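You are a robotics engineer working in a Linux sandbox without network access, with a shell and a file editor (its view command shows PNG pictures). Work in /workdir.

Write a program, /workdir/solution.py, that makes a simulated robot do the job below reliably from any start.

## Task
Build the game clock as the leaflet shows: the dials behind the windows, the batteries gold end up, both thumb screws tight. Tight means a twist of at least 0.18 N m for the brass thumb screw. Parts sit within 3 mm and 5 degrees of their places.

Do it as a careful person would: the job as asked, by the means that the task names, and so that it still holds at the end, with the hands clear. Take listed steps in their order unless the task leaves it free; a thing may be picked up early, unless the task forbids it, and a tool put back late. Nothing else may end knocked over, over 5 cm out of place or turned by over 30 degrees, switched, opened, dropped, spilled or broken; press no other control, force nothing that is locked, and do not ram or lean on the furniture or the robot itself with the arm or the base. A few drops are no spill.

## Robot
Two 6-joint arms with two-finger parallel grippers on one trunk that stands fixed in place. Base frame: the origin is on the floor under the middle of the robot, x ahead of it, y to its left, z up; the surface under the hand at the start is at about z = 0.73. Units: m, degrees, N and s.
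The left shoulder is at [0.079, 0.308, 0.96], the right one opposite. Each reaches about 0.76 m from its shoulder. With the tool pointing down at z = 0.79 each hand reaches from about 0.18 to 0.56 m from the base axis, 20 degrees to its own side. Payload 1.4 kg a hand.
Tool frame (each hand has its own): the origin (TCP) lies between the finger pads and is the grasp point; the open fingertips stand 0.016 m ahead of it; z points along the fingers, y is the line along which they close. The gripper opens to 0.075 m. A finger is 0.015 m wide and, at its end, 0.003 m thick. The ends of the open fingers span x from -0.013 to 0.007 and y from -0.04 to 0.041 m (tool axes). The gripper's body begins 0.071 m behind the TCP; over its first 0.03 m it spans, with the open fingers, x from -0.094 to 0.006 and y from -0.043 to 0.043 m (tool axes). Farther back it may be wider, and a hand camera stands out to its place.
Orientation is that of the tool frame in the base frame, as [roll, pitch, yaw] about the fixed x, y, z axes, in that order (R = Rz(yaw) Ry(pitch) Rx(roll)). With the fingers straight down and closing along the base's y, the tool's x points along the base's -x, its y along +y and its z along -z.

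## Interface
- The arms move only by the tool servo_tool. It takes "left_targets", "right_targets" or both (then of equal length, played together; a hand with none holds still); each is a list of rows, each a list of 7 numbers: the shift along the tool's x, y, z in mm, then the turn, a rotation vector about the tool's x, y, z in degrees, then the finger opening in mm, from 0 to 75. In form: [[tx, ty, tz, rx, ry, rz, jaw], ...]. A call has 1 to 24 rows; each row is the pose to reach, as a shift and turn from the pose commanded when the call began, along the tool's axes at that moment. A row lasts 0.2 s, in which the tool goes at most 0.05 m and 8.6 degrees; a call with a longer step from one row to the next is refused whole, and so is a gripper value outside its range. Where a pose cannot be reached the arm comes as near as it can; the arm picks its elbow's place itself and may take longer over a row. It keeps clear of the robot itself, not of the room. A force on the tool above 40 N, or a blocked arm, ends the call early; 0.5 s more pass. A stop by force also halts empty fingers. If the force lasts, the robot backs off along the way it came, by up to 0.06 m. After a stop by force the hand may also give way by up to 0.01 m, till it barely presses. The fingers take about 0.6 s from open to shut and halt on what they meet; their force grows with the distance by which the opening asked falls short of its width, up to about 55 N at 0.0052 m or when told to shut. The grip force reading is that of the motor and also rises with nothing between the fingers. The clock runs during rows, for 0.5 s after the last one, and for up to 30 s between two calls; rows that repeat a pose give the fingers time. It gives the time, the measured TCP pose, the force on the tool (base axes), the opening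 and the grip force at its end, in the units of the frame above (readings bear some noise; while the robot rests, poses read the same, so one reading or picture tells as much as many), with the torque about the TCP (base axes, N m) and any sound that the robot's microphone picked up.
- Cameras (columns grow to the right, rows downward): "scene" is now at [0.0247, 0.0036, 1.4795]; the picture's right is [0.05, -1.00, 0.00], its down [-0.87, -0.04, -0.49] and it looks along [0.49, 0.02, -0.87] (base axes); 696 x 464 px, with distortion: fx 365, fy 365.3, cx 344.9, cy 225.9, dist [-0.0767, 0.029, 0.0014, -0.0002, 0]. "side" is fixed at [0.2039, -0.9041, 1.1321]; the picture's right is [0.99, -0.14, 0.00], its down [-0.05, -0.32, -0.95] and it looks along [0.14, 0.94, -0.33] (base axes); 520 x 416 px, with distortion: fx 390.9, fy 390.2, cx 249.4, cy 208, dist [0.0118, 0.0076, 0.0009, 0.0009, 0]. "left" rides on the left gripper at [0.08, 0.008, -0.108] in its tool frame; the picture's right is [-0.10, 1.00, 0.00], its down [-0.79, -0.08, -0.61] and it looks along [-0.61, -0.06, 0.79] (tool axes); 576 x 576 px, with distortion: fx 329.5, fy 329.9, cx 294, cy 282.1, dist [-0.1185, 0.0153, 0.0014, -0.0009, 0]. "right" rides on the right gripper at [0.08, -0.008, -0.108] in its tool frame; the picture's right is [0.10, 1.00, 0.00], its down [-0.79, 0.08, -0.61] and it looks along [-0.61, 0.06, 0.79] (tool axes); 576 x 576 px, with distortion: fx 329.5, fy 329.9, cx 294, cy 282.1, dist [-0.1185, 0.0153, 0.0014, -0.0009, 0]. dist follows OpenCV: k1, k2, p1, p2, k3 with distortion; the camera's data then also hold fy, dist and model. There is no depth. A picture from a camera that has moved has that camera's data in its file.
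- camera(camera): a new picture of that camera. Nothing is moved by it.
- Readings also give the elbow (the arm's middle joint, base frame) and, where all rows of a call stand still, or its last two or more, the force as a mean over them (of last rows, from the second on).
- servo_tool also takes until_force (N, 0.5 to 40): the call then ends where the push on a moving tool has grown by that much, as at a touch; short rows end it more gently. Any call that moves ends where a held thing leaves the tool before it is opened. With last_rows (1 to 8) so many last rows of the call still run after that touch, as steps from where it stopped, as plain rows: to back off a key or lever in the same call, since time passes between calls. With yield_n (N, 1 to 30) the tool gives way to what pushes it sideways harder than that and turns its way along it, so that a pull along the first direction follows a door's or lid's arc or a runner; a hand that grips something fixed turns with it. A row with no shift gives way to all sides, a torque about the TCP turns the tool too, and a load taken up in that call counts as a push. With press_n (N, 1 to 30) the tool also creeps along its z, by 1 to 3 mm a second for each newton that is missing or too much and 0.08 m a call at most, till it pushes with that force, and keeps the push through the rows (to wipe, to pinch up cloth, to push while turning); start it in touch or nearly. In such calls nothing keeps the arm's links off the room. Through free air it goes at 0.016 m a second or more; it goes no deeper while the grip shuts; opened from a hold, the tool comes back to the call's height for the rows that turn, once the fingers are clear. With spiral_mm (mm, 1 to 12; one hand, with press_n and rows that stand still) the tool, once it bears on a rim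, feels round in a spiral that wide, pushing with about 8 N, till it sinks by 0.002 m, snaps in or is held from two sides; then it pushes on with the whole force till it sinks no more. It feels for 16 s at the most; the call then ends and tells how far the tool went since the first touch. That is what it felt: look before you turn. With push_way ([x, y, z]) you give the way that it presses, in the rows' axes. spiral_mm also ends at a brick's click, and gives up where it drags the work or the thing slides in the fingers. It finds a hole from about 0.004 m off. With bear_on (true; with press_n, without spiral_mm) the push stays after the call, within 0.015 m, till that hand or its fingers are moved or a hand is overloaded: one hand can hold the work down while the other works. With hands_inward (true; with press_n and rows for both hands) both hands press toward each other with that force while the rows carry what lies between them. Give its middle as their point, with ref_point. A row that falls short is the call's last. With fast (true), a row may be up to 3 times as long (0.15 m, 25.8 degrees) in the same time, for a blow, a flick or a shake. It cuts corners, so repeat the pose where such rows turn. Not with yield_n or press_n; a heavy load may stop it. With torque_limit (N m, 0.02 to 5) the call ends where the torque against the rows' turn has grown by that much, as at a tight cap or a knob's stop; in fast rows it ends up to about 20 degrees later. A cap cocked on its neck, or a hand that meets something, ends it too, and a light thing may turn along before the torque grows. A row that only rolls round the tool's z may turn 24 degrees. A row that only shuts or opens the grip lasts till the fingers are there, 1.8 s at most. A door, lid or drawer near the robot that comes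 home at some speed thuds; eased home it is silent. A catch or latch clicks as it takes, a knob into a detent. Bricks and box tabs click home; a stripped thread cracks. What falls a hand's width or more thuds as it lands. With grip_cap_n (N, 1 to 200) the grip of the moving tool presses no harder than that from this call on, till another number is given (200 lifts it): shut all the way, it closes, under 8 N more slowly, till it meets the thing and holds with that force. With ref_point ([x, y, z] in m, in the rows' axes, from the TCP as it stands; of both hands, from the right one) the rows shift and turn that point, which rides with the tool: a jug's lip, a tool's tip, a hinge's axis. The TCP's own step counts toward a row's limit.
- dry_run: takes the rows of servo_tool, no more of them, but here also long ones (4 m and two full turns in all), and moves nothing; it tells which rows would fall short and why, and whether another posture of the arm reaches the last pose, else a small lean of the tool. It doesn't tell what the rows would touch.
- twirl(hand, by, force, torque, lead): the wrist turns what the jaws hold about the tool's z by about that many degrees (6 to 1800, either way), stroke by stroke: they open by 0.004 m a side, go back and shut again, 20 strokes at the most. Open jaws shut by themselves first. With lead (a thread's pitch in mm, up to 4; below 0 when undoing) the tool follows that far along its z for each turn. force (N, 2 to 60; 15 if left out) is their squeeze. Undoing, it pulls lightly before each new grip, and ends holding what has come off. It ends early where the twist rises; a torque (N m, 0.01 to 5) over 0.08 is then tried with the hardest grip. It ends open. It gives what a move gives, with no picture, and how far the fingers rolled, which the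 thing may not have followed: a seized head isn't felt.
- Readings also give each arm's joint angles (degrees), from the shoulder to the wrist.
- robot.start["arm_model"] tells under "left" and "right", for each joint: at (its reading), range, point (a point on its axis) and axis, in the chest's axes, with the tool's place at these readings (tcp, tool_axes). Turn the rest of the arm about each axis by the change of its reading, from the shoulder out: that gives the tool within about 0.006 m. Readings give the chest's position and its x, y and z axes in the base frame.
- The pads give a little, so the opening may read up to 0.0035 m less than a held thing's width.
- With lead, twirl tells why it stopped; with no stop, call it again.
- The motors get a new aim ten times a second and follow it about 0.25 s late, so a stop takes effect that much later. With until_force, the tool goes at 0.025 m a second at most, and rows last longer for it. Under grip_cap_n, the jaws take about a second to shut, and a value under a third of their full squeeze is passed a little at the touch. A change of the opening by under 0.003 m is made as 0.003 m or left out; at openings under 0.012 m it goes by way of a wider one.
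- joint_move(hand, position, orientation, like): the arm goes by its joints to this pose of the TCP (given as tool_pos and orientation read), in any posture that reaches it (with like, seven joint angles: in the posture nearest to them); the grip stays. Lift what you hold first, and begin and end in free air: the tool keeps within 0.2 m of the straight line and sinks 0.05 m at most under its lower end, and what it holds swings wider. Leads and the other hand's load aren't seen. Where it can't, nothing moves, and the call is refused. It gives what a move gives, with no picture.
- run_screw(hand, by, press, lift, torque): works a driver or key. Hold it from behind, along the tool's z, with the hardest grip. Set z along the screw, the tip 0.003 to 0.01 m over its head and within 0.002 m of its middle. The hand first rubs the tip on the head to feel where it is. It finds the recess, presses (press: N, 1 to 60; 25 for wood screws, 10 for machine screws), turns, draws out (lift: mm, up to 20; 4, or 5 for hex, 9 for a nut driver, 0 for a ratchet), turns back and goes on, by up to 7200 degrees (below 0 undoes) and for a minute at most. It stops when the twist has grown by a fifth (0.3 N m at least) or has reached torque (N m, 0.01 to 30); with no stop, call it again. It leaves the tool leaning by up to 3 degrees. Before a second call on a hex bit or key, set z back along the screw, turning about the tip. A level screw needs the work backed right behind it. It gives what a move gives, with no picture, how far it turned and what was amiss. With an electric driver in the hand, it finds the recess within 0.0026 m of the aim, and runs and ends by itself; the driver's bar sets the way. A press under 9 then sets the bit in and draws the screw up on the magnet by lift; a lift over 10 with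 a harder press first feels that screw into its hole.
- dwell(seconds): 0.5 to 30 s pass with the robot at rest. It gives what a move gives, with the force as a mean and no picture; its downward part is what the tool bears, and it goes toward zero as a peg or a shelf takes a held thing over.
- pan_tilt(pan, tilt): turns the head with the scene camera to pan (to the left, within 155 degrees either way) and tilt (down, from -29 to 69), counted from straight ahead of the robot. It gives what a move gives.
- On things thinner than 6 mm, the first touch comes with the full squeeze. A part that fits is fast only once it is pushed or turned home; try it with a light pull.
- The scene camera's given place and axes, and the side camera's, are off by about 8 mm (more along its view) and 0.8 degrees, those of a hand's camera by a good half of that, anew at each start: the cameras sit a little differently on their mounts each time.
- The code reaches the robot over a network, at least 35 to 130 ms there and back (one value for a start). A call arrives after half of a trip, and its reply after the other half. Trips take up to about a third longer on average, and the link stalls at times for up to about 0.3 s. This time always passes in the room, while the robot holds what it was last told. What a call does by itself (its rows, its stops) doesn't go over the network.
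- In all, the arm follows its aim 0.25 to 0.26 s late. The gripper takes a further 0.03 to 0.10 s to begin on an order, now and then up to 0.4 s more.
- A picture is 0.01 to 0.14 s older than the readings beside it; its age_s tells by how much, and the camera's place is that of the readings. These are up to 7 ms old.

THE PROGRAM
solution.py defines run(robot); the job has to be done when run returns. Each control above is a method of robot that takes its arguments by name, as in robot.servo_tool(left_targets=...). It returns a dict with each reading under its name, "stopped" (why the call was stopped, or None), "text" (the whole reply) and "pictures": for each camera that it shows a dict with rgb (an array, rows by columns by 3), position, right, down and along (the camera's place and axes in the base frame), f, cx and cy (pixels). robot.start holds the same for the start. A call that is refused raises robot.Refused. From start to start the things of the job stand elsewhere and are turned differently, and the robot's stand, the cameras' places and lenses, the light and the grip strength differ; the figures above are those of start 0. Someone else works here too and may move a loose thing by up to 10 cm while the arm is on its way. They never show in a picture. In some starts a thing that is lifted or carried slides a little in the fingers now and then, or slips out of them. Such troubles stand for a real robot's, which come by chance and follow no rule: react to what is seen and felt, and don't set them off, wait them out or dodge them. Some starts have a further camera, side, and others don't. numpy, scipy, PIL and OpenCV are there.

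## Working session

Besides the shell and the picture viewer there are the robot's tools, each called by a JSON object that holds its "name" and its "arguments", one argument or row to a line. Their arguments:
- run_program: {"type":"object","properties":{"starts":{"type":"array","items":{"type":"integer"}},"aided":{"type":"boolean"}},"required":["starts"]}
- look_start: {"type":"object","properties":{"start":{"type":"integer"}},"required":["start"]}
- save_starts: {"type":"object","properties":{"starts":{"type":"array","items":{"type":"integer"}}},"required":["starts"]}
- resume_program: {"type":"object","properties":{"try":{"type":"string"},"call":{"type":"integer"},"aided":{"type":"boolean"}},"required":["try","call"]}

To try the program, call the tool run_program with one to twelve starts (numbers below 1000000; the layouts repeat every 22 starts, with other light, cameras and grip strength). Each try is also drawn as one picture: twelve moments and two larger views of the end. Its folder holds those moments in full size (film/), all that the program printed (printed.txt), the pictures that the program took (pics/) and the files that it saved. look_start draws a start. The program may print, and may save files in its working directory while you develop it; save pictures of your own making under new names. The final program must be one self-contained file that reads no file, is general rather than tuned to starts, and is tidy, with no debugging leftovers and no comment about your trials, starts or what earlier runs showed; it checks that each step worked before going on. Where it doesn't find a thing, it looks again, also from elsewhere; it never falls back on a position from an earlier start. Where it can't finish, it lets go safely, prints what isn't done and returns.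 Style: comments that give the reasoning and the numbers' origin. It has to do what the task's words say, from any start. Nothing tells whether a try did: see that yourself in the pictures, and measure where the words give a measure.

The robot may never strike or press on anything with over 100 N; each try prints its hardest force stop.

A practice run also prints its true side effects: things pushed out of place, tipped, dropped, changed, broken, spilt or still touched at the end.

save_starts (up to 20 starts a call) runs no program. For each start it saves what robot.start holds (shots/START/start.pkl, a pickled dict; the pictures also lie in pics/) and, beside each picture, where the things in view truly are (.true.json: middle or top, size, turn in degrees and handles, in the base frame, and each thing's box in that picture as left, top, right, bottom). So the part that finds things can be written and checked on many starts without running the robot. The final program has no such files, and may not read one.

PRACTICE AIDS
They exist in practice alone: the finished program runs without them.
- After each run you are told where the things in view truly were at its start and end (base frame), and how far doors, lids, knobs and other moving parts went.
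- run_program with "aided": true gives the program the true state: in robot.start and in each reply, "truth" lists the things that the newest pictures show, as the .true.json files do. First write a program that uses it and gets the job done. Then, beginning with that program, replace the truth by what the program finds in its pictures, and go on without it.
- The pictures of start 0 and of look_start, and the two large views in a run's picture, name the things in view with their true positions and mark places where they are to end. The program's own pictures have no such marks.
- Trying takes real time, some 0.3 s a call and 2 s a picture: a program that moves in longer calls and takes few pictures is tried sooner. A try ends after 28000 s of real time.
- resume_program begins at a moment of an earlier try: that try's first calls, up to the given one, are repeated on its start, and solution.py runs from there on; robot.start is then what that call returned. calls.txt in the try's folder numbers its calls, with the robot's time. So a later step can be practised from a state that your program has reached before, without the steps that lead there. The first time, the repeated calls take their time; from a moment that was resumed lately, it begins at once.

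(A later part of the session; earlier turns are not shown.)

```bash
cd /workdir; cat src/40_vision.py
```

```text
# --------------------------------------------------------------------------------- vision

# Edges are sought in these mixtures of R, G and B; brightness counts little, since shadows
# change it too.
MIX = np.array([[1, -0.5, -0.5], [0, 0.87, -0.87], [0.2, 0.2, 0.2]], np.float32)
PAINT_MIX = np.array(list(PAINT.values())) @ MIX.T

# Typical looks of each colour in light, in shade and (brass) when it mirrors the table:
# log(R / G), log(B / G) and log(G / the table's G), each channel raised by 8 against noise.
LOOKS = {"table": ((-0.75, 0, 0), (-0.5, 0, 0.3), (-0.75, -0.03, -0.7), (-0.38, 0, 0.3)),
         "wood": ((0.5, -0.5, -0.6), (0.33, -0.3, -0.3), (0.5, -0.35, -1.3), (0.25, -0.3, -1.0)),
         "pine": ((0.08, -0.25, 0.6), (0.05, -0.35, -0.1), (0.05, -0.18, 0.7)),
         "brass": ((0.25, -1.2, 0.2), (0.2, -0.7, 0.5), (0.1, -1.2, -0.6), (-0.25, -0.9, -0.8)),
         "orange": ((0.75, -1.0, -0.2), (0.62, -0.55, 0.1)),
         "red": ((1.25, -0.05, -0.7), (0.8, 0, -0.2)),
         "blue": ((-0.8, 0.8, -0.8), (-0.6, 0.5, -1.1)),
         "dark": ((0, 0.05, -0.9), (0, 0, -1.7), (-0.25, 0, -1.3), (-0.05, 0.03, -0.25)),
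         "white": ((0, 0, 0.8), (-0.08, 0, 0.45))}


def colour_table():
    """The nearest look for each cell of a grid over the three logarithms (16 steps a unit)."""
    looks = np.array(sum(LOOKS.values(), ()))
    names = np.array([COLOURS.index(name) for name in LOOKS for _ in LOOKS[name]], np.uint8)
    ticks = np.arange(-40, 40) / 16
    return np.array([names[norm((grid([red], ticks, ticks)[:, None] - looks) * (1, 1, 0.3)).argmin(1)]
                     for red in ticks]).reshape(80, 80, 80)


def agreement():
    """What a label (column) says for a surface of a colour (row): 1 for it, below 0 against."""
    table = np.full((len(COLOURS), UNSEEN + 1), -1.0, np.float32)
    table[:, COLOURS.index("table")], table[:, UNSEEN] = -1.5, 0
    np.fill_diagonal(table, 1)
    for colour, label, value in (("wood", "dark", 0), ("wood", "orange", 0.3), ("wood", "pine", -0.3),
                                 ("pine", "white", 0.3), ("white", "pine", 0), ("orange", "wood", 0), ("orange", "brass", 0.3),
                                 ("brass", "wood", 0), ("brass", "pine", 0), ("brass", "dark", 0),
                                 ("blue", "dark", 0), ("dark", "wood", -0.3), ("dark", "table", -0.5),
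                                 ("hole", "dark", 1), ("hole", "wood", 0), ("thread", "white", 2),
                                 ("thread", "dark", 1), ("thread", "pine", 1), ("thread", "brass", 0)):
        table[COLOURS.index(colour), COLOURS.index(label)] = value
    table[[COLOURS.index(colour) for colour in ("steel", "glass", "slot", "bezel")]] = 0
    return table


LABELS, AGREE = colour_table(), agreement()


class Lens:
    def __init__(self, picture):
        self.f = np.array([picture["f"], picture["fy"]])
        self.centre = np.array([picture["cx"], picture["cy"]])
        self.dist = np.array(picture["dist"], float)
        self.size = np.array(picture["rgb"].shape[1::-1])

    def project(self, points):
        """Pixels of points in the camera's axes; those behind it land far outside."""
        depth = np.maximum(points[..., 2], 5 * MM)
        x, y = points[..., 0] / depth, points[..., 1] / depth
        k1, k2, p1, p2, k3 = self.dist
        r = np.minimum(x * x + y * y, 4)
        gain = 1 + r * (k1 + r * (k2 + r * k3))
        seen = np.stack([x * gain + 2 * p1 * x * y + p2 * (r + 2 * x * x),
                         y * gain + 2 * p2 * x * y + p1 * (r + 2 * y * y)], -1)
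        return np.where(depth[..., None] > 5 * MM, np.clip(seen, -3, 3), -3) * self.f + self.centre

    def rays(self, pixels):
        K = np.array([[self.f[0], 0, self.centre[0]], [0, self.f[1], self.centre[1]], Z])
        flat = cv2.undistortPointsIter(np.asarray(pixels, float).reshape(-1, 1, 2), K, self.dist,
                                       None, None, (cv2.TERM_CRITERIA_COUNT, 15, 0))
        return np.c_[flat[:, 0], np.ones(len(flat))]


def lookup(image, pixels):
    """An image's values at pixels; its border stands for everything outside."""
    u = np.clip(pixels[..., 0] + 0.5, 0, image.shape[1] - 1).astype(int)
    v = np.clip(pixels[..., 1] + 0.5, 0, image.shape[0] - 1).astype(int)
    return image[v, u]


def cast(scene, rays):
    """Casts camera rays at (shape, pose) pairs; what they miss is taken for table."""
    depth, colour, face = np.full(len(rays), 9.0), np.zeros(len(rays), int), np.zeros(len(rays), int)
    ways = unit(rays)
    for shape, T in scene:
        middle = apply(T, shape.middle)
        near = np.flatnonzero(norm(middle - ways * (ways @ middle)[:, None]) < shape.radius)
        if len(near):
            found = shape.cast(inv(T)[:3, 3], rays[near] @ T[:3, :3])
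            first = found[0] < depth[near]
            depth[near[first]], colour[near[first]], face[near[first]] = (a[first] for a in found)
    return depth, colour, face


class View:
    """One picture, with its colours sorted out and the robot's own hand masked."""

    def __init__(self, picture, lens, exposure):
        self.lens = lens
        rgb = cv2.GaussianBlur(picture["rgb"].astype(np.float32), (0, 0), 0.7)
        # The grey gripper body fills the bottom middle of every picture: the white reference.
        height, width = rgb.shape[:2]
        grey = rgb[-height // 10:, 2 * width // 5:3 * width // 5].mean((0, 1))
        rgb *= grey[1] / grey
        log = np.log(rgb + 8)
        red, blue = log[..., 0] - log[..., 1], log[..., 2] - log[..., 1]
        teal = rgb[::4, ::4, 1][(red[::4, ::4] < -0.45) & (np.abs(blue[::4, ::4]) < 0.2)]
        self.exposure = float(np.median(teal)) if len(teal) > 800 else exposure
        self.features = rgb @ MIX.T * np.float32(PAINT["table"][1] / self.exposure)
        cells = (np.clip(a * 16 + 40.5, 0, 79).astype(np.uint8)
                 for a in (red, blue, log[..., 1] - np.float32(np.log(self.exposure + 8))))
        self.light = cv2.dilate(self.features[..., 2], np.ones((5, 5)))
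        self.colours = LABELS[tuple(cells)]
        self.labels = self.colours

    def hide(self, mask):
        self.labels = np.where(mask, np.uint8(UNSEEN), self.colours)

    def marks(self, shape, T, others):
        """The edges of a shape at pose T that should show, among the other things.

        Returns points on them, the direction across each and the step of colour that way. A
        crease within one colour has a step of unknown sign, and so has mirroring steel.
        """
        pixel = norm(apply(T, shape.middle)) / self.lens.f[0]
        piece, spot, way = shape.edges(inv(T)[:3, 3], pixel * np.clip(shape.radius / pixel / 25, 3, 8))
        points = shape.place(piece, spot)
        seen = apply(T, points)
        keep = np.flatnonzero(lookup(self.labels, self.lens.project(seen)) != UNSEEN)
        seen = seen[keep]
        across = unit(np.cross(seen, way[keep] @ T[:3, :3].T))
        ray, aside = seen / seen[:, 2:], across * 1.3 / self.lens.f[0]
        found = cast([(shape, T)] + others, np.vstack([ray, ray - aside, ray + aside]))
        depth, colour, face = (a.reshape(3, -1) for a in found)
        plain = colour[1] == colour[2]
        shows = ~plain | (face[1] != face[2]) | (np.abs(depth[1] - depth[2]) > 8 * MM)
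        shows &= depth[0] > seen[:, 2] - 0.6 * MM
        step = PAINT_MIX[colour[2]] - PAINT_MIX[colour[1]] * ~plain[:, None]
        plain |= (colour[1:] == COLOURS.index("steel")).any(0)
        keep = keep[shows]
        self.dev = piece[keep], spot[keep]  # DEV
        return points[keep], across[shows] @ T[:3, :3], step[shows], plain[shows]

    def slopes(self, T, points, across):
        """Where marks fall, their normals there, and how far a small motion moves them."""
        seen = apply(T, points)
        pixels = self.lens.project(seen)
        by_axis = (self.lens.project(seen[:, None] + T[:3, :3].T * 1e-5) - pixels[:, None]) / 1e-5
        along = np.einsum("nk,nkp->np", np.cross(across, seen @ T[:3, :3]), by_axis)
        normals = unit(along[:, ::-1] * (1, -1))
        normals *= np.sign(np.einsum("nk,nkp,np->n", across, by_axis, normals))[:, None]
        slope = np.einsum("nkp,np->nk", by_axis, normals)
        return pixels, normals, np.c_[slope, np.cross(points, slope)]

    def crossings(self, pixels, normals, step, plain, reach):
        """Edges of the right colour step along each normal: offsets and strengths (0 to 1)."""
        offsets = np.arange(-reach - 1.5, reach + 1.6, 0.5)
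        profile = 0
        for aside in (-1.2, 0, 1.2):
            at = (pixels + aside * normals[:, ::-1] * (1, -1))[:, None] + offsets[:, None] * normals[:, None]
            profile = profile + cv2.remap(self.features, at.astype(np.float32), None, cv2.INTER_LINEAR,
                                          borderMode=cv2.BORDER_REPLICATE) / 3
        rise = np.einsum("nsk,nk->ns", profile[:, 4:] - profile[:, :-4], unit(step))
        rise[plain] = np.abs(rise[plain])
        before, here, after = rise[:, :-2], rise[:, 1:-1], rise[:, 2:]
        # Steps under 2 are grain; a third of the expected step counts in full.
        full = np.clip(norm(step) / 3, 6, 18)[:, None]
        strength = np.clip((here - 2) / full, 0, 1) * (here >= before) * (here > after)
        fine = 0.25 * np.clip((before - after) / np.minimum(before - 2 * here + after, -1e-6), -1, 1)
        return offsets[3:-3] + fine, strength

    def search(self, T, marks, prior, rng):
        """The motion within the prior that lays the most marks on edges (cross-entropy search)."""
        points, across, step, plain = (m[::len(m) // 200 + 1] for m in marks)
        pixels, normals, J = self.slopes(T, points, across)
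        doubt = np.sqrt(np.einsum("ni,ij,nj->n", J, prior, J).mean())
        if doubt < 0.6:
            return np.zeros(6)
        reach = int(min(3.5 * doubt + 2, 45))
        strength = self.crossings(pixels, normals, step, plain, reach)[1] * np.where(plain, 0.4, 1)[:, None]
        root = np.linalg.cholesky(prior)
        J, mean, scatter = J @ root, np.zeros(6), np.eye(6) * 1.5
        for _ in range(6):
            blur = max(0.35 * np.sqrt(np.einsum("ni,ij,nj->n", J, scatter, J).mean()), 0.7)
            bell = np.exp(-0.5 * (np.arange(-int(6 * blur), int(6 * blur) + 1) / (2 * blur)) ** 2)
            near = np.minimum(cv2.filter2D(strength, -1, bell[None], borderType=cv2.BORDER_CONSTANT), 1)
            tries = np.vstack([mean, rng.multivariate_normal(mean, scatter, 400)])
            column = np.clip((tries @ J.T + reach) * 2 + 0.5, 0, near.shape[1] - 1).astype(int)
            score = 60 * near[np.arange(len(J)), column].mean(1) - 0.5 * norm(tries) ** 2
            best = tries[np.argsort(-score)[:24]]
            mean, scatter = best[:8].mean(0), np.cov(best.T) + 0.05 * scatter
        return root @ mean

    def align(self, marker, T, prior, rng):
        """Fits a pose near T (with this covariance) to the edges that marker(pose) names.

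        Returns the motion from T, the edges' information on it (matrix, vector) and the share
        of the clear edges that were found; None if too little of the thing shows.
        """
        marks = marker(T)
        if len(marks[0]) < 10:
            return None
        motion = self.search(T, marks, prior, rng)
        if motion.any():
            marks = marker(T @ nudge(motion))
        points, across, step, plain = marks
        # An edge has to show if its colours differ well, unless it lies in deep shade.
        lit = lookup(self.light, self.lens.project(apply(T @ nudge(motion), points))) > 17
        clear = ~plain & (norm(step) > 25) & lit
        if clear.sum() < 8:
            return None
        stiffness = np.linalg.inv(prior)
        for reach, soft in ((4, 1.5), (3, 1.0), (2, 0.7), (2, 0.5), (2, 0.5)):
            pixels, normals, J = self.slopes(T @ nudge(motion), points, across)
            offsets, strength = self.crossings(pixels, normals, step, plain, reach)
            pick = np.arange(len(J)), (strength * np.exp(-(offsets / reach) ** 2)).argmax(1)
            offsets, strength = offsets[pick], strength[pick]
            # A mark is good to 0.7 px. Beyond 60 marks, more of them share the same errors.
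            weight = strength * np.where(plain, 0.4, 1) / (1 + (offsets / soft) ** 2)
            weight /= 0.7 ** 2 * max(1, weight.sum() / 60)
            matrix = J.T @ (J * weight[:, None])
            vector = J.T @ (weight * offsets) + matrix @ motion
            motion = np.linalg.solve(matrix + stiffness, vector)
        self.fit = pixels, normals, offsets, strength, marks  # DEV
        # A long thing that has slid along itself misses only its ends, so the direction in
        # which the fewest edges are found counts as much as all the others.
        found = (strength > 0.3) & (np.abs(offsets) < 1.2) & clear
        A, B = (normals[m].T @ normals[m] + 1.5 * np.eye(2) for m in (clear, found))
        return motion, matrix, vector, (found.sum() / clear.sum() + np.linalg.eigvals(np.linalg.solve(A, B)).real.min()) / 2

    def match(self, shape, T, labels):
        """The area (px) of a shape at poses T whose colours agree with the labels, less that
        of the colours that don't. Only faces turned away are taken as hidden."""
        seen = apply(T, shape.skin)
        facing = np.maximum(-np.sum(seen * (shape.normal @ np.swapaxes(T[..., :3, :3], -1, -2)), -1), 0)
        area = shape.area * facing * self.lens.f.prod() / norm(seen) ** 3
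        return np.sum(area * AGREE[shape.tint, lookup(labels, self.lens.project(seen))], -1)

    def outline(self, shape, T, margin):
        """A mask of all that a shape covers, grown by a margin (px)."""
        mask = np.zeros(self.labels.shape, np.uint8)
        seen = apply(T, shape.body)
        if seen[:, 2].max() > 0.02:
            hull = cv2.convexHull(self.lens.project(seen[seen[:, 2] > 0.02]).round().astype(np.int32))
            cv2.fillConvexPoly(mask, hull, 1)
            cv2.polylines(mask, [hull], True, 1, 2 * margin + 1)
        return mask > 0

    def check(self, shape, T, others):
        """Compares the picture's colours with a shape at pose T.

        Returns how well they agree on its visible part (up to 1), how much of its main colour
        lies unexplained just outside it (as a share of that part), and that part's share.
        """
        pixels = self.lens.project(apply(T, shape.body))
        low, high = np.clip([pixels.min(0), pixels.max(0)], -0.3 * self.lens.size, 1.3 * self.lens.size)
        step = max((high - low).max() / 44, 0.7)
        ticks = [np.arange(a - 5 * step, b + 5 * step, step) for a, b in zip(low, high)]
        pixels = grid(*ticks)
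        rays, label = self.lens.rays(pixels), lookup(self.labels, pixels)
        (depth, colour, _), behind = cast([(shape, T)], rays), cast(others, rays)[0]
        covers = (depth < 9).reshape(len(ticks[0]), -1).astype(np.uint8)
        shows = (depth < behind + MM) & (depth < 9) & (label != UNSEEN)
        telling = shows & AGREE[colour].any(1)
        if not telling.any():
            return 1, 0, shows.sum() / (covers.sum() + 1)
        fringe = (cv2.dilate(covers, np.ones((11, 11))) > cv2.dilate(covers, np.ones((3, 3)))).ravel()
        spill = fringe & (behind >= 9) & (label == shape.colour[0])
        return AGREE[colour, label][telling].mean(), spill.sum() / telling.sum(), shows.sum() / covers.sum()

    def guess(self, kind, rest, blob, labels, camera, rng):
        """The places and turns on the table at which a kind, lying so, best explains a blob:
        (score, pose) of the best, and of the best that is turned clearly otherwise."""
        shape = SHAPES[kind]
        sign = next(COLOURS.index(colour) for colour, kinds in SIGNS.items() if kind in kinds)
        key = apply(rest, shape.skin[shape.tint == sign].mean(0))
        way = camera[:3, :3] @ self.lens.rays(blob.mean(0))[0]
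        spot = camera[:3, 3] + way * (TABLE + key[2] - camera[2, 3]) / min(way[2], -0.05)
        size = np.r_[[0.25 * shape.skin[shape.tint == sign].std(0).max() + MM] * 2, 0.2]
        # Each eighth of a turn has its own search, so that no direction is lost early.
        sectors = 1 if kind in ROUND and abs(rest[2, 2]) > 0.99 else 8
        best = np.c_[np.tile(spot[:2], (sectors, 1)), np.arange(sectors) * np.pi / 4]
        for shrink in (1.8, 1.2, 0.7, 0.4, 0.2):
            tries = best[:, None] + rng.normal(0, size * shrink, (len(best), 14, 3)) * (np.arange(14) > 0)[:, None]
            poses = pose(about(Z, tries[..., 2]), tries * (1, 1, 0) + TABLE * Z) @ shifted(rest, -key * (1, 1, 0))
            score = self.match(shape, inv(camera) @ poses, labels)
            pick = np.arange(len(best)), score.argmax(1)
            best, poses, score = tries[pick], poses[pick], score[pick]
            if shrink == 1.2:
                best = best[np.argsort(-score)[:4]]
        first = score.argmax()
        period = 1 if kind in ROUND + ("movement", "case", "closed case") else 2
        turned = np.flatnonzero(np.cos(period * (best[:, 2] - best[first, 2])) < 0.8)
        return [(score[i], poses[i]) for i in [first, *turned[np.argsort(-score[turned])[:1]]]]
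```

```bash
cd /workdir; cat src/50_world.py src/55_ground.py
```

```text
# ---------------------------------------------------------------------------------- world

class Thing:
    """A part or a holder. Its pose counts from its parent: the base, an arm's tool or a thing."""

    def __init__(self, kind, slot, local):
        self.kind, self.shape, self.slots = kind, SHAPES[kind], slice(slot, slot + 6)
        self.local, self.parent = local, None
        self.belief = 0  # grows with each sighting, falls when it is missed in plain view
        self.facing = 0  # evidence that it is not turned end for end
        self.seen = -1  # the number of the last picture that showed it
        self.hidden = False  # the last picture could not tell
        self.play = None  # how it may have slid in the fingers or stuck above its seat (covariance)
        self.failures = []  # poses of the tool in which it could not be gripped

    def pose(self):
        if self.parent is None:
            return self.local
        return (self.parent.tool() if isinstance(self.parent, Arm) else self.parent.pose()) @ self.local

    def place(self, parent, T):
        self.parent, self.local, self.play = parent, np.eye(4), None
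        self.local = inv(self.pose()) @ T

    def root(self):
        """The arm that carries it, by itself or on something else; None if it stands."""
        return self.parent.root() if isinstance(self.parent, Thing) else self.parent

    def middle(self):
        return apply(self.pose(), self.shape.middle)


class Fit:
    """A shape fitted to a picture, with its pose in the camera; see View.align and View.check."""

    def __init__(self, *results):
        self.motion, self.matrix, self.vector, self.support, self.agree, self.spill, self.share = results
        self.pose = self.score = None


# Scores of fits run up to 1: one that needs no second thought, one that will do for a new
# thing, and one that will do for a thing where it was expected.
SURE, FRESH, GOOD = 0.8, 0.72, 0.62
UNIQUE = ("case", "closed case", "top", "pane holder")


class World:
    """All that is known: a Kalman filter over the arms' errors and the things' poses."""
    ROOM = 40  # things, with some to spare for false ones

    def __init__(self, start):
        self.arms = [Arm("left", 0, start), Arm("right", 36, start)]
        self.things, self.pictures = [], 0
        self.case = None  # the one that is built on, once that is settled
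        self.sought = set(SHAPES) - {"closed case"}  # the kinds that may lie on the table
        self.P = np.diag(np.r_[Arm.DOUBT, Arm.DOUBT, np.zeros(6 * self.ROOM)] ** 2)
        self.ground, self.rng = Ground(self.arms), np.random.default_rng(0)

    # -- the filter

    def sway(self, owner, camera=False):
        """The motion of a tool, a camera or a thing, in base axes, for each error."""
        M = np.zeros((6, len(self.P)))
        if isinstance(owner, Arm):
            M[:, owner.slots] = owner.sway(camera)
        elif owner is not None:
            M = self.sway(owner.parent)
            M[:, owner.slots] += adjoint(owner.pose())
        return M

    def update(self, H, matrix, vector):
        """Takes in information (matrix, vector) on the motion H @ errors."""
        PH = self.P @ H.T
        gain = PH @ np.linalg.inv(np.eye(len(H)) + matrix @ H @ PH)
        change = gain @ vector
        self.P -= gain @ matrix @ PH.T
        self.P = (self.P + self.P.T) / 2
        for arm in self.arms:
            arm.errors += change[arm.slots].reshape(6, 6)
        for thing in self.things:
            thing.local = thing.local @ nudge(change[thing.slots])

    def moved(self, arm, travel):
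        """Forgets an arm's drift after so much joint travel; it holds for about 30 degrees."""
        keep = np.exp(-travel / (30 * DEG))
        drift = np.arange(18, 24) + arm.slots.start
        arm.errors[3] *= keep
        self.P[drift] *= keep
        self.P[:, drift] *= keep
        self.P[drift, drift] += (1 - keep ** 2) * Arm.DOUBT[18:24] ** 2

    def doubt(self, thing, covariance, frame=None):
        """A covariance of motions in this frame, or about a thing's middle, in the thing's axes."""
        A = adjoint(inv(thing.pose()) @ (pose(p=thing.middle()) if frame is None else frame))
        return A @ covariance @ A.T

    def unsettle(self, thing, covariance, frame=None):
        self.P[thing.slots, thing.slots] += self.doubt(thing, covariance, frame)

    def attach(self, thing, parent):
        """Gives a thing a new parent where it is, and carries the errors over."""
        T = thing.pose()
        H = adjoint(inv(T)) @ (self.sway(thing) - self.sway(parent))
        self.P[thing.slots] = H @ self.P
        self.P[:, thing.slots] = self.P @ H.T
        thing.place(parent, T)

    def reset(self, thing, T, covariance, parent=None, frame=None):
        """Starts a thing's estimate anew at pose T."""
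        thing.place(parent, T)
        self.P[thing.slots] = self.P[:, thing.slots] = 0
        self.unsettle(thing, covariance, frame)

    def add(self, kind, T, covariance, parent=None):
        used = {thing.slots.start for thing in self.things}
        thing = Thing(kind, min(set(range(72, len(self.P), 6)) - used), T)
        self.things.append(thing)
        self.reset(thing, T, covariance, parent)
        return thing

    def forget(self, thing):
        for child in self.children(thing):
            self.forget(child)
        self.things.remove(thing)

    def children(self, parent):
        return [thing for thing in self.things if thing.parent is parent]

    def named(self, *kinds):
        return sorted((t for t in self.things if t.kind in kinds), key=lambda t: -t.belief)

    def obstacles(self, *without):
        """(shape, pose) of everything that is not in a hand."""
        return [(t.shape, t.pose()) for t in self.things if t.root() not in without + tuple(self.arms)
                and t not in without and t.parent not in without]

    # -- pictures

    def scene(self, arm, without=None):
        """What can hide something from an arm's camera, in that camera's axes."""
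        back = inv(arm.camera())
        return [(t.shape, back @ t.pose()) for t in self.things if t is not without and t.kind != "pane"]

    def other_arm(self, arm):
        """The pixels that the other arm covers in this arm's picture."""
        other = next(a for a in self.arms if a is not arm)
        frames = other.frames()
        centres, radii = arm_spheres(frames)
        seen = apply(inv(arm.camera()), np.vstack([apply(frames[-1], hand_points(other.width)), centres]))
        mask, pixels = np.zeros(arm.lens.size[::-1], np.uint8), arm.lens.project(seen)
        sizes = (np.r_[HAND_RADII, radii] + 3 * MM) * arm.lens.f[0] / np.maximum(seen[:, 2], 0.02)
        for pixel, size in zip(pixels[seen[:, 2] > 0.02], sizes[seen[:, 2] > 0.02]):
            cv2.circle(mask, pixel.round().astype(int).tolist(), int(size) + 1, 1, -1)
        return mask > 0

    def gauge(self, arm, view):
        """Finds the camera's place on its mount from the fingertips, when table is behind them."""
        T = inv(arm.eye())
        if sum(abs(width - arm.width) < 0.02 for width in arm.gauged) >= 2 or self.children(arm):
            return
        pixels = arm.lens.project(apply(T, arm.finger_marks(T)[0]))
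        behind = lookup(view.colours, pixels[:, None] + grid((-20, 0, 20), (-25, -10)))
        if np.mean(behind == COLOURS.index("table")) < 0.65 or \
                np.mean(np.isin(behind, (COLOURS.index("table"), COLOURS.index("dark")))) < 0.97:
            return
        H = adjoint(inv(arm.tool())) @ (self.sway(arm) - self.sway(arm, True))
        found = view.align(arm.finger_marks, T, H @ self.P @ H.T + spread(0.05, 0.02), self.rng)
        if found and found[3] > 0.8:
            self.update(H, *found[1:3])
            arm.gauged.append(arm.width)

    def trial(self, arm, view, shape, T, prior, others):
        """Fits a shape near pose T (base frame) to a picture. None if the picture can't tell."""
        T = inv(arm.camera()) @ T
        found = view.align(lambda at: view.marks(shape, at, others), T, prior, self.rng)
        if found is None:
            return None
        fit = Fit(*found, *view.check(shape, T @ nudge(found[0]), others))
        fit.pose = T @ nudge(fit.motion)
        fit.score = fit.support - 2 * max(fit.spill - 0.02, 0) - max(0.55 - fit.agree, 0)
        fit.score -= max(fit.motion @ np.linalg.solve(prior, fit.motion) - 20, 0) / 40
        return fit

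    def relation(self, arm, thing):
        """The motion of a thing against an arm's camera, in its own axes, for each error."""
        return adjoint(inv(thing.pose())) @ (self.sway(thing) - self.sway(arm, True))

    def sight(self, arm, view, thing, extra=0):
        H = self.relation(arm, thing)
        others = self.scene(arm, thing)
        fit = self.trial(arm, view, thing.shape, thing.pose(), H @ self.P @ H.T + spread(0.05, 0.02) + extra, others)
        self.note(arm, view, thing.kind, fit, "old")  # DEV
        return fit

    def accept(self, arm, thing, fit):
        """Takes in a fit's edges, unless they contradict what has been learnt since it began."""
        H, now = self.relation(arm, thing), gap(thing.pose(), arm.camera() @ fit.pose)
        vector = fit.vector + fit.matrix @ (now - fit.motion)
        prior = H @ self.P @ H.T + spread(0.05, 0.02)
        motion = np.linalg.solve(fit.matrix + np.linalg.inv(prior), vector)
        if motion @ np.linalg.solve(prior, motion) + (motion - now) @ fit.matrix @ (motion - now) > 40:
            return False
        self.update(H, fit.matrix, vector)
        thing.seen, thing.belief = self.pictures, min(thing.belief + 1, 4)
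        return True

    def turn_over(self, arm, view, case):
        """The case fits its outline either way round; its windows and wells tell which is right."""
        others = self.scene(arm, case)
        for sign, turned in ((1, np.eye(4)), (-1, HALF_TURN)):
            T = inv(arm.camera()) @ case.pose() @ turned
            points, across, step, plain = view.marks(case.shape, T, others)
            x, y, z = points.T / MM
            # The windows' rims, and the wells and the edge of the block that they are in.
            own = (y < -36.5) | (np.abs(z - 74) < 0.5) & (y > 5) & (y < 28) & (np.abs(x) > 12)
            if own.any():
                pixels, normals, _ = view.slopes(T, points[own], across[own])
                strength = view.crossings(pixels, normals, step[own], plain[own], 1.5)[1].max(1)
                case.facing += sign * np.sum(strength - 0.25) / 20
        if case.facing < 0:
            case.facing *= -1
            self.flip(case)

    def slacks(self, kind, T):
        """The doubts about a new thing's pose, each with its handicap. It lies flat on the
        table, or else it leans or stands on another thing that it touches."""
        tilt = 2 if kind == "screw" else 0.3 if kind in ROUND else 0.1
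        yield 0, spread((30, 30, 0.15 + tilt / 5), (tilt, tilt, 10))
        points = apply(T, SHAPES[kind].body)
        if kind in ROUND + ("rocker",) and any(
                t.shape.distance(apply(inv(t.pose()), points)).min() < 3 * MM
                for t in self.children(None) if t.kind != kind and t.shape.radius > 0.05):
            yield 0.12, spread((30, 30, 6), (12, 12, 10))

    def unexplained(self, arm, view, margin=3):
        """A picture's labels without the things that are known to be there."""
        labels = view.labels.copy()
        for thing in self.things:
            if thing.kind != "pane" and (thing.seen == self.pictures or thing.root() or thing.hidden):
                labels[view.outline(thing.shape, inv(arm.camera()) @ thing.pose(), margin)] = UNSEEN
        return labels

    def blobs(self, arm, labels, colour):
        """The pixels of each patch of a colour that has a part's size and stands on the table."""
        mask = cv2.morphologyEx((labels == COLOURS.index(colour)).astype(np.uint8), cv2.MORPH_OPEN, np.ones((2, 2)))
        count, blobs, boxes, _ = cv2.connectedComponentsWithStats(mask)
        for i in 1 + np.argsort(-boxes[1:count, 4])[:10]:
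            left, top, width, height, area = boxes[i]
            window = np.s_[max(top - 6, 0):top + height + 6, max(left - 6, 0):left + width + 6]
            inside = (blobs[window] == i).astype(np.uint8)
            rim = labels[window][cv2.dilate(inside, np.ones((11, 11))) > cv2.dilate(inside, np.ones((5, 5)))]
            # Pictures of the parts on the leaflet have white all round; a tab has its movement.
            ground = np.isin(rim, [COLOURS.index(c) for c in ("table", "dark")[:1 + (colour == "red")]])
            blob = np.argwhere(inside)[:, ::-1] + (window[1].start, window[0].start)
            way = arm.camera()[:3, :3] @ arm.lens.rays(blob.mean(0))[0]
            depth = (TABLE + 0.03 - arm.camera()[2, 3]) / min(way[2], -1e-3)
            size = area * (depth / arm.lens.f[0] / MM) ** 2
            if area >= 14 and ground.mean() > 0.12 and depth * norm(way) < 0.75 and \
                    SIZES[colour][0] < size < SIZES[colour][1]:
                yield blob

    def discover(self, arm, view, colour, doubtful):
        """Tries the kinds that this colour stands for on each blob that nothing explains.

        doubtful: the fits of known things that were only fair; a new guess has to beat them.
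        """
        kinds = [kind for kind in SIGNS[colour] if kind in self.sought]
        labels = self.unexplained(arm, view)
        for blob in self.blobs(arm, labels, colour) if kinds else ():
            if np.mean(lookup(labels, blob) == UNSEEN) > 0.5:
                continue
            # The usual way of lying comes first, unless another fits clearly better.
            guesses = sorted(((score * (0.85 if n else 1), T, kind, n)
                              for kind in kinds for n, rest in enumerate(RESTING[kind])
                              for score, T in view.guess(kind, rest, blob, labels, arm.camera(), self.rng)),
                             key=lambda guess: -guess[0])
            best = None
            for score, T, kind, lie in guesses[:4]:
                if score < max(0.3 * len(blob), 0.7 * guesses[0][0]):
                    break
                shape = SHAPES[kind]
                rivals = [t for t in self.children(None) if t.seen < self.pictures and t.kind in SIGNS[colour]
                          and norm(t.middle() - apply(T, shape.middle)) < 0.025 + 0.3 * shape.radius
                          and (t is not self.case or t.kind == kind)]
                others = [(t.shape, inv(arm.camera()) @ t.pose()) for t in self.things
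                          if t.kind != "pane" and t not in rivals and t.parent not in rivals]
                for handicap, slack in self.slacks(kind, T):
                    fit = self.trial(arm, view, shape, T, self.pinned(arm, shape, T, slack), others)
                    self.note(arm, view, kind, fit, f"new{lie} {handicap}")  # DEV
                    if fit and fit.share > (0.75 if colour == "pine" else 0.4) and \
                            not self.collides(shape, arm.camera() @ fit.pose):
                        fit.score -= handicap + 0.08 * (lie > 0) + 0.3 * max(0.9 - fit.share, 0)
                        if best is None or fit.score > best[0].score:
                            best = fit, kind, T, slack, rivals
            if best and best[0].score > max([FRESH] + [doubtful[t].score + 0.05 for t in best[4] if t in doubtful]):
                thing = self.admit(arm, *best)
                labels[view.outline(thing.shape, inv(arm.camera()) @ thing.pose(), 3)] = UNSEEN

    def pinned(self, arm, shape, T, slack):
        """The doubt about a guess, in its own axes: its blob fixes it across the line of sight."""
        middle, slots = apply(T, shape.middle), np.s_[arm.slots, arm.slots]
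        A, H = adjoint(inv(T) @ pose(p=middle)), adjoint(inv(T)) @ arm.sway(True)
        sideways = adjoint(inv(pose(swing(Z, middle - arm.camera()[:3, 3]), middle)) @ T)[:2]
        sideways /= 2 * MM + 0.04 * shape.radius
        return np.linalg.inv(np.linalg.inv(A @ slack @ A.T + H @ self.P[slots] @ H.T) + sideways.T @ sideways)

    def collides(self, shape, T):
        inner = apply(T, shape.skin - shape.normal * 3 * MM)
        return any(np.mean(t.shape.distance(apply(inv(t.pose()), inner)) < 0) > 0.15
                   for t in self.things if t.seen == self.pictures)

    def admit(self, arm, fit, kind, T, slack, rivals):
        """Takes in a new sighting. If that kind is missed near by, it is the same thing, moved."""
        gone = [t for t in self.children(None) if t.seen < self.pictures and t.kind == kind and
                (kind in UNIQUE or not t.hidden) and norm(t.middle() - apply(T, SHAPES[kind].middle)) < 0.13]
        thing = next((t for t in rivals + gone if t.kind == kind), None)
        if thing is None:
            if len(self.things) > self.ROOM - 3:
                self.forget(min(self.children(None), key=lambda t: t.belief))
            thing = self.add(kind, T, slack)
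            if kind == "pane holder" and "pane" in self.sought:
                # The pane stands 15 mm deep in the slot, which leaves it a little play.
                self.add("pane", shifted(T, 5 * MM * Z), spread((0.6, 0.6, 0.1), (0.8, 0.8, 0.2)), thing)
        else:
            backward = T[:3, 0] @ thing.pose()[:3, 0] < 0
            self.reset(thing, T, slack)
        self.accept(arm, thing, fit)
        if thing in rivals + gone and backward and kind in UNIQUE:
            self.flip(thing)
        for rival in rivals:
            if rival is not thing:
                self.forget(rival)
        return thing

    def flip(self, thing):
        """Turns a thing's estimate end for end."""
        A = adjoint(HALF_TURN)
        thing.local = thing.local @ HALF_TURN
        self.P[thing.slots] = A @ self.P[thing.slots]
        self.P[:, thing.slots] = self.P[:, thing.slots] @ A.T

    def digest(self, arm, picture):
        """Takes in a picture of an arm's camera, made where the arm now stands."""
        self.pictures += 1
        view = View(picture, arm.lens, arm.exposure)
        arm.exposure = view.exposure
        self.gauge(arm, view)
        view.hide(arm.mask(arm.width, 3 if arm.gauged else 18) | self.other_arm(arm))
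        # What shows whole and plainly fixes the camera first; the rest is then sought closely.
        doubtful = {}
        for share in (0.75, 0.15):
            for thing in sorted(self.things, key=lambda t: (t.kind == "pane", -t.shape.radius)):
                if thing.seen < self.pictures and (share > 0.5 or thing in doubtful):
                    fit = self.sight(arm, view, thing)
                    thing.hidden = fit is None or fit.share < 0.5
                    if fit and not (fit.share > share and fit.score > SURE and self.accept(arm, thing, fit)):
                        doubtful[thing] = fit
        for thing, fit in doubtful.items():
            if thing.play is not None and thing.seen < self.pictures:
                wider = self.sight(arm, view, thing, thing.play)
                if wider and wider.score > max(fit.score + 0.1, GOOD):
                    self.P[thing.slots, thing.slots] += thing.play
                    doubtful[thing] = wider
        for colour in SIGNS:
            self.discover(arm, view, colour, doubtful)
        for thing, fit in doubtful.items():
            if thing in self.things and thing.seen < self.pictures:
                if fit.share > 0.4 and fit.score > GOOD:
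                    self.accept(arm, thing, fit)
                elif fit.share > 0.6 and fit.agree < 0.2 and (
                        not isinstance(thing.parent, Thing) or thing.parent.seen == self.pictures):
                    thing.belief = max(thing.belief - 2, 0)
        for thing in self.named("case"):
            if thing.seen == self.pictures and not self.children(thing):
                self.turn_over(arm, view, thing)
        for thing in self.children(None):
            if thing.belief <= 0 and thing is not self.case:
                self.forget(thing)
        self.ground.record(self.unexplained(arm, view, 5), arm.lens, arm.camera(),
                           [t for t in self.children(None) if t.seen == self.pictures])
        return view

    def note(self, *a):  # DEV
        pass  # DEV
class Ground:
    """A map of the table in 1 cm cells: where its top was seen, and where something unknown."""
    CELL, CORNER, SIZE = 0.01, np.array([-0.2, -1.2]), (140, 240)

    def __init__(self, arms):
        cells = self.CORNER + grid(*map(np.arange, self.SIZE)) * self.CELL
        self.points = np.c_[cells, np.full(len(cells), TABLE)]
        self.reach = np.min([norm(cells - arm.base[:2, 3]) for arm in arms], 0).reshape(self.SIZE)
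        self.bare, self.strange, self.under = np.zeros((3, *self.SIZE), np.uint8)
        # Where the arms stand at the start, and round their feet, there is no wall.
        self.stood = np.zeros(self.SIZE, bool)
        for arm in arms:
            for centre, radius in [*zip(*arm_spheres(arm.frames())), (arm.base[:3, 3], 0.15),
                                   (arm.camera()[:3, 3], 0.02), (arm.tool()[:3, 3], 0.04)]:
                self.stood |= (norm(cells - centre[:2]) < radius + 0.02).reshape(self.SIZE)
        self.settle()

    def record(self, labels, lens, camera, things):
        """labels: a picture's, with the known things blanked. things: those just seen."""
        seen = apply(inv(camera), self.points)
        label = np.where(norm(seen) < 0.8, lookup(labels, lens.project(seen)), UNSEEN).reshape(self.SIZE)
        self.bare |= label == COLOURS.index("table")
        self.strange += (label != COLOURS.index("table")) & (label != UNSEEN) & (self.strange < 2)
        for thing in things:
            cells = (apply(thing.pose(), thing.shape.body)[:, 1::-1] - self.CORNER[::-1]) / self.CELL
            cv2.fillConvexPoly(self.under, cv2.convexHull(cells.round().astype(np.int32)), 1)
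        self.settle()

    def settle(self):
        """Works out how far each cell lies inside the table, from walls and from the unknown.

        A room is convex, so there is no wall within the hull of all that is known to be free.
        The leaflet stands behind the parts, 0.3 m high. So beyond the near half metre, a low
        hand keeps to where table or a part was seen, or to gaps in that under 9 cm wide.
        """
        def hull(mask):
            filled = np.zeros(self.SIZE, np.uint8)
            if mask.any():
                cv2.fillConvexPoly(filled, cv2.convexHull(cv2.findNonZero(mask)), 1)
            return filled

        def opened(mask, size):
            return cv2.morphologyEx(mask.astype(np.uint8), cv2.MORPH_OPEN, np.ones((size, size)))

        top, unknown = hull(opened(self.bare, 3)), 1 - (self.bare | self.under)
        tall = cv2.dilate(opened(unknown, 9), np.ones((5, 5))) & unknown & (self.reach > 0.52)
        self.inside, self.room, self.free, self.apart = (
            cv2.distanceTransform(a, cv2.DIST_L2, 5) * self.CELL - self.CELL
            for a in (top, hull(top | self.stood), 1 - tall, 1 - opened(unknown, 3)))

    def at(self, layer, points):
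        return lookup(layer, (points[..., 1::-1] - self.CORNER[::-1]) / self.CELL)
```

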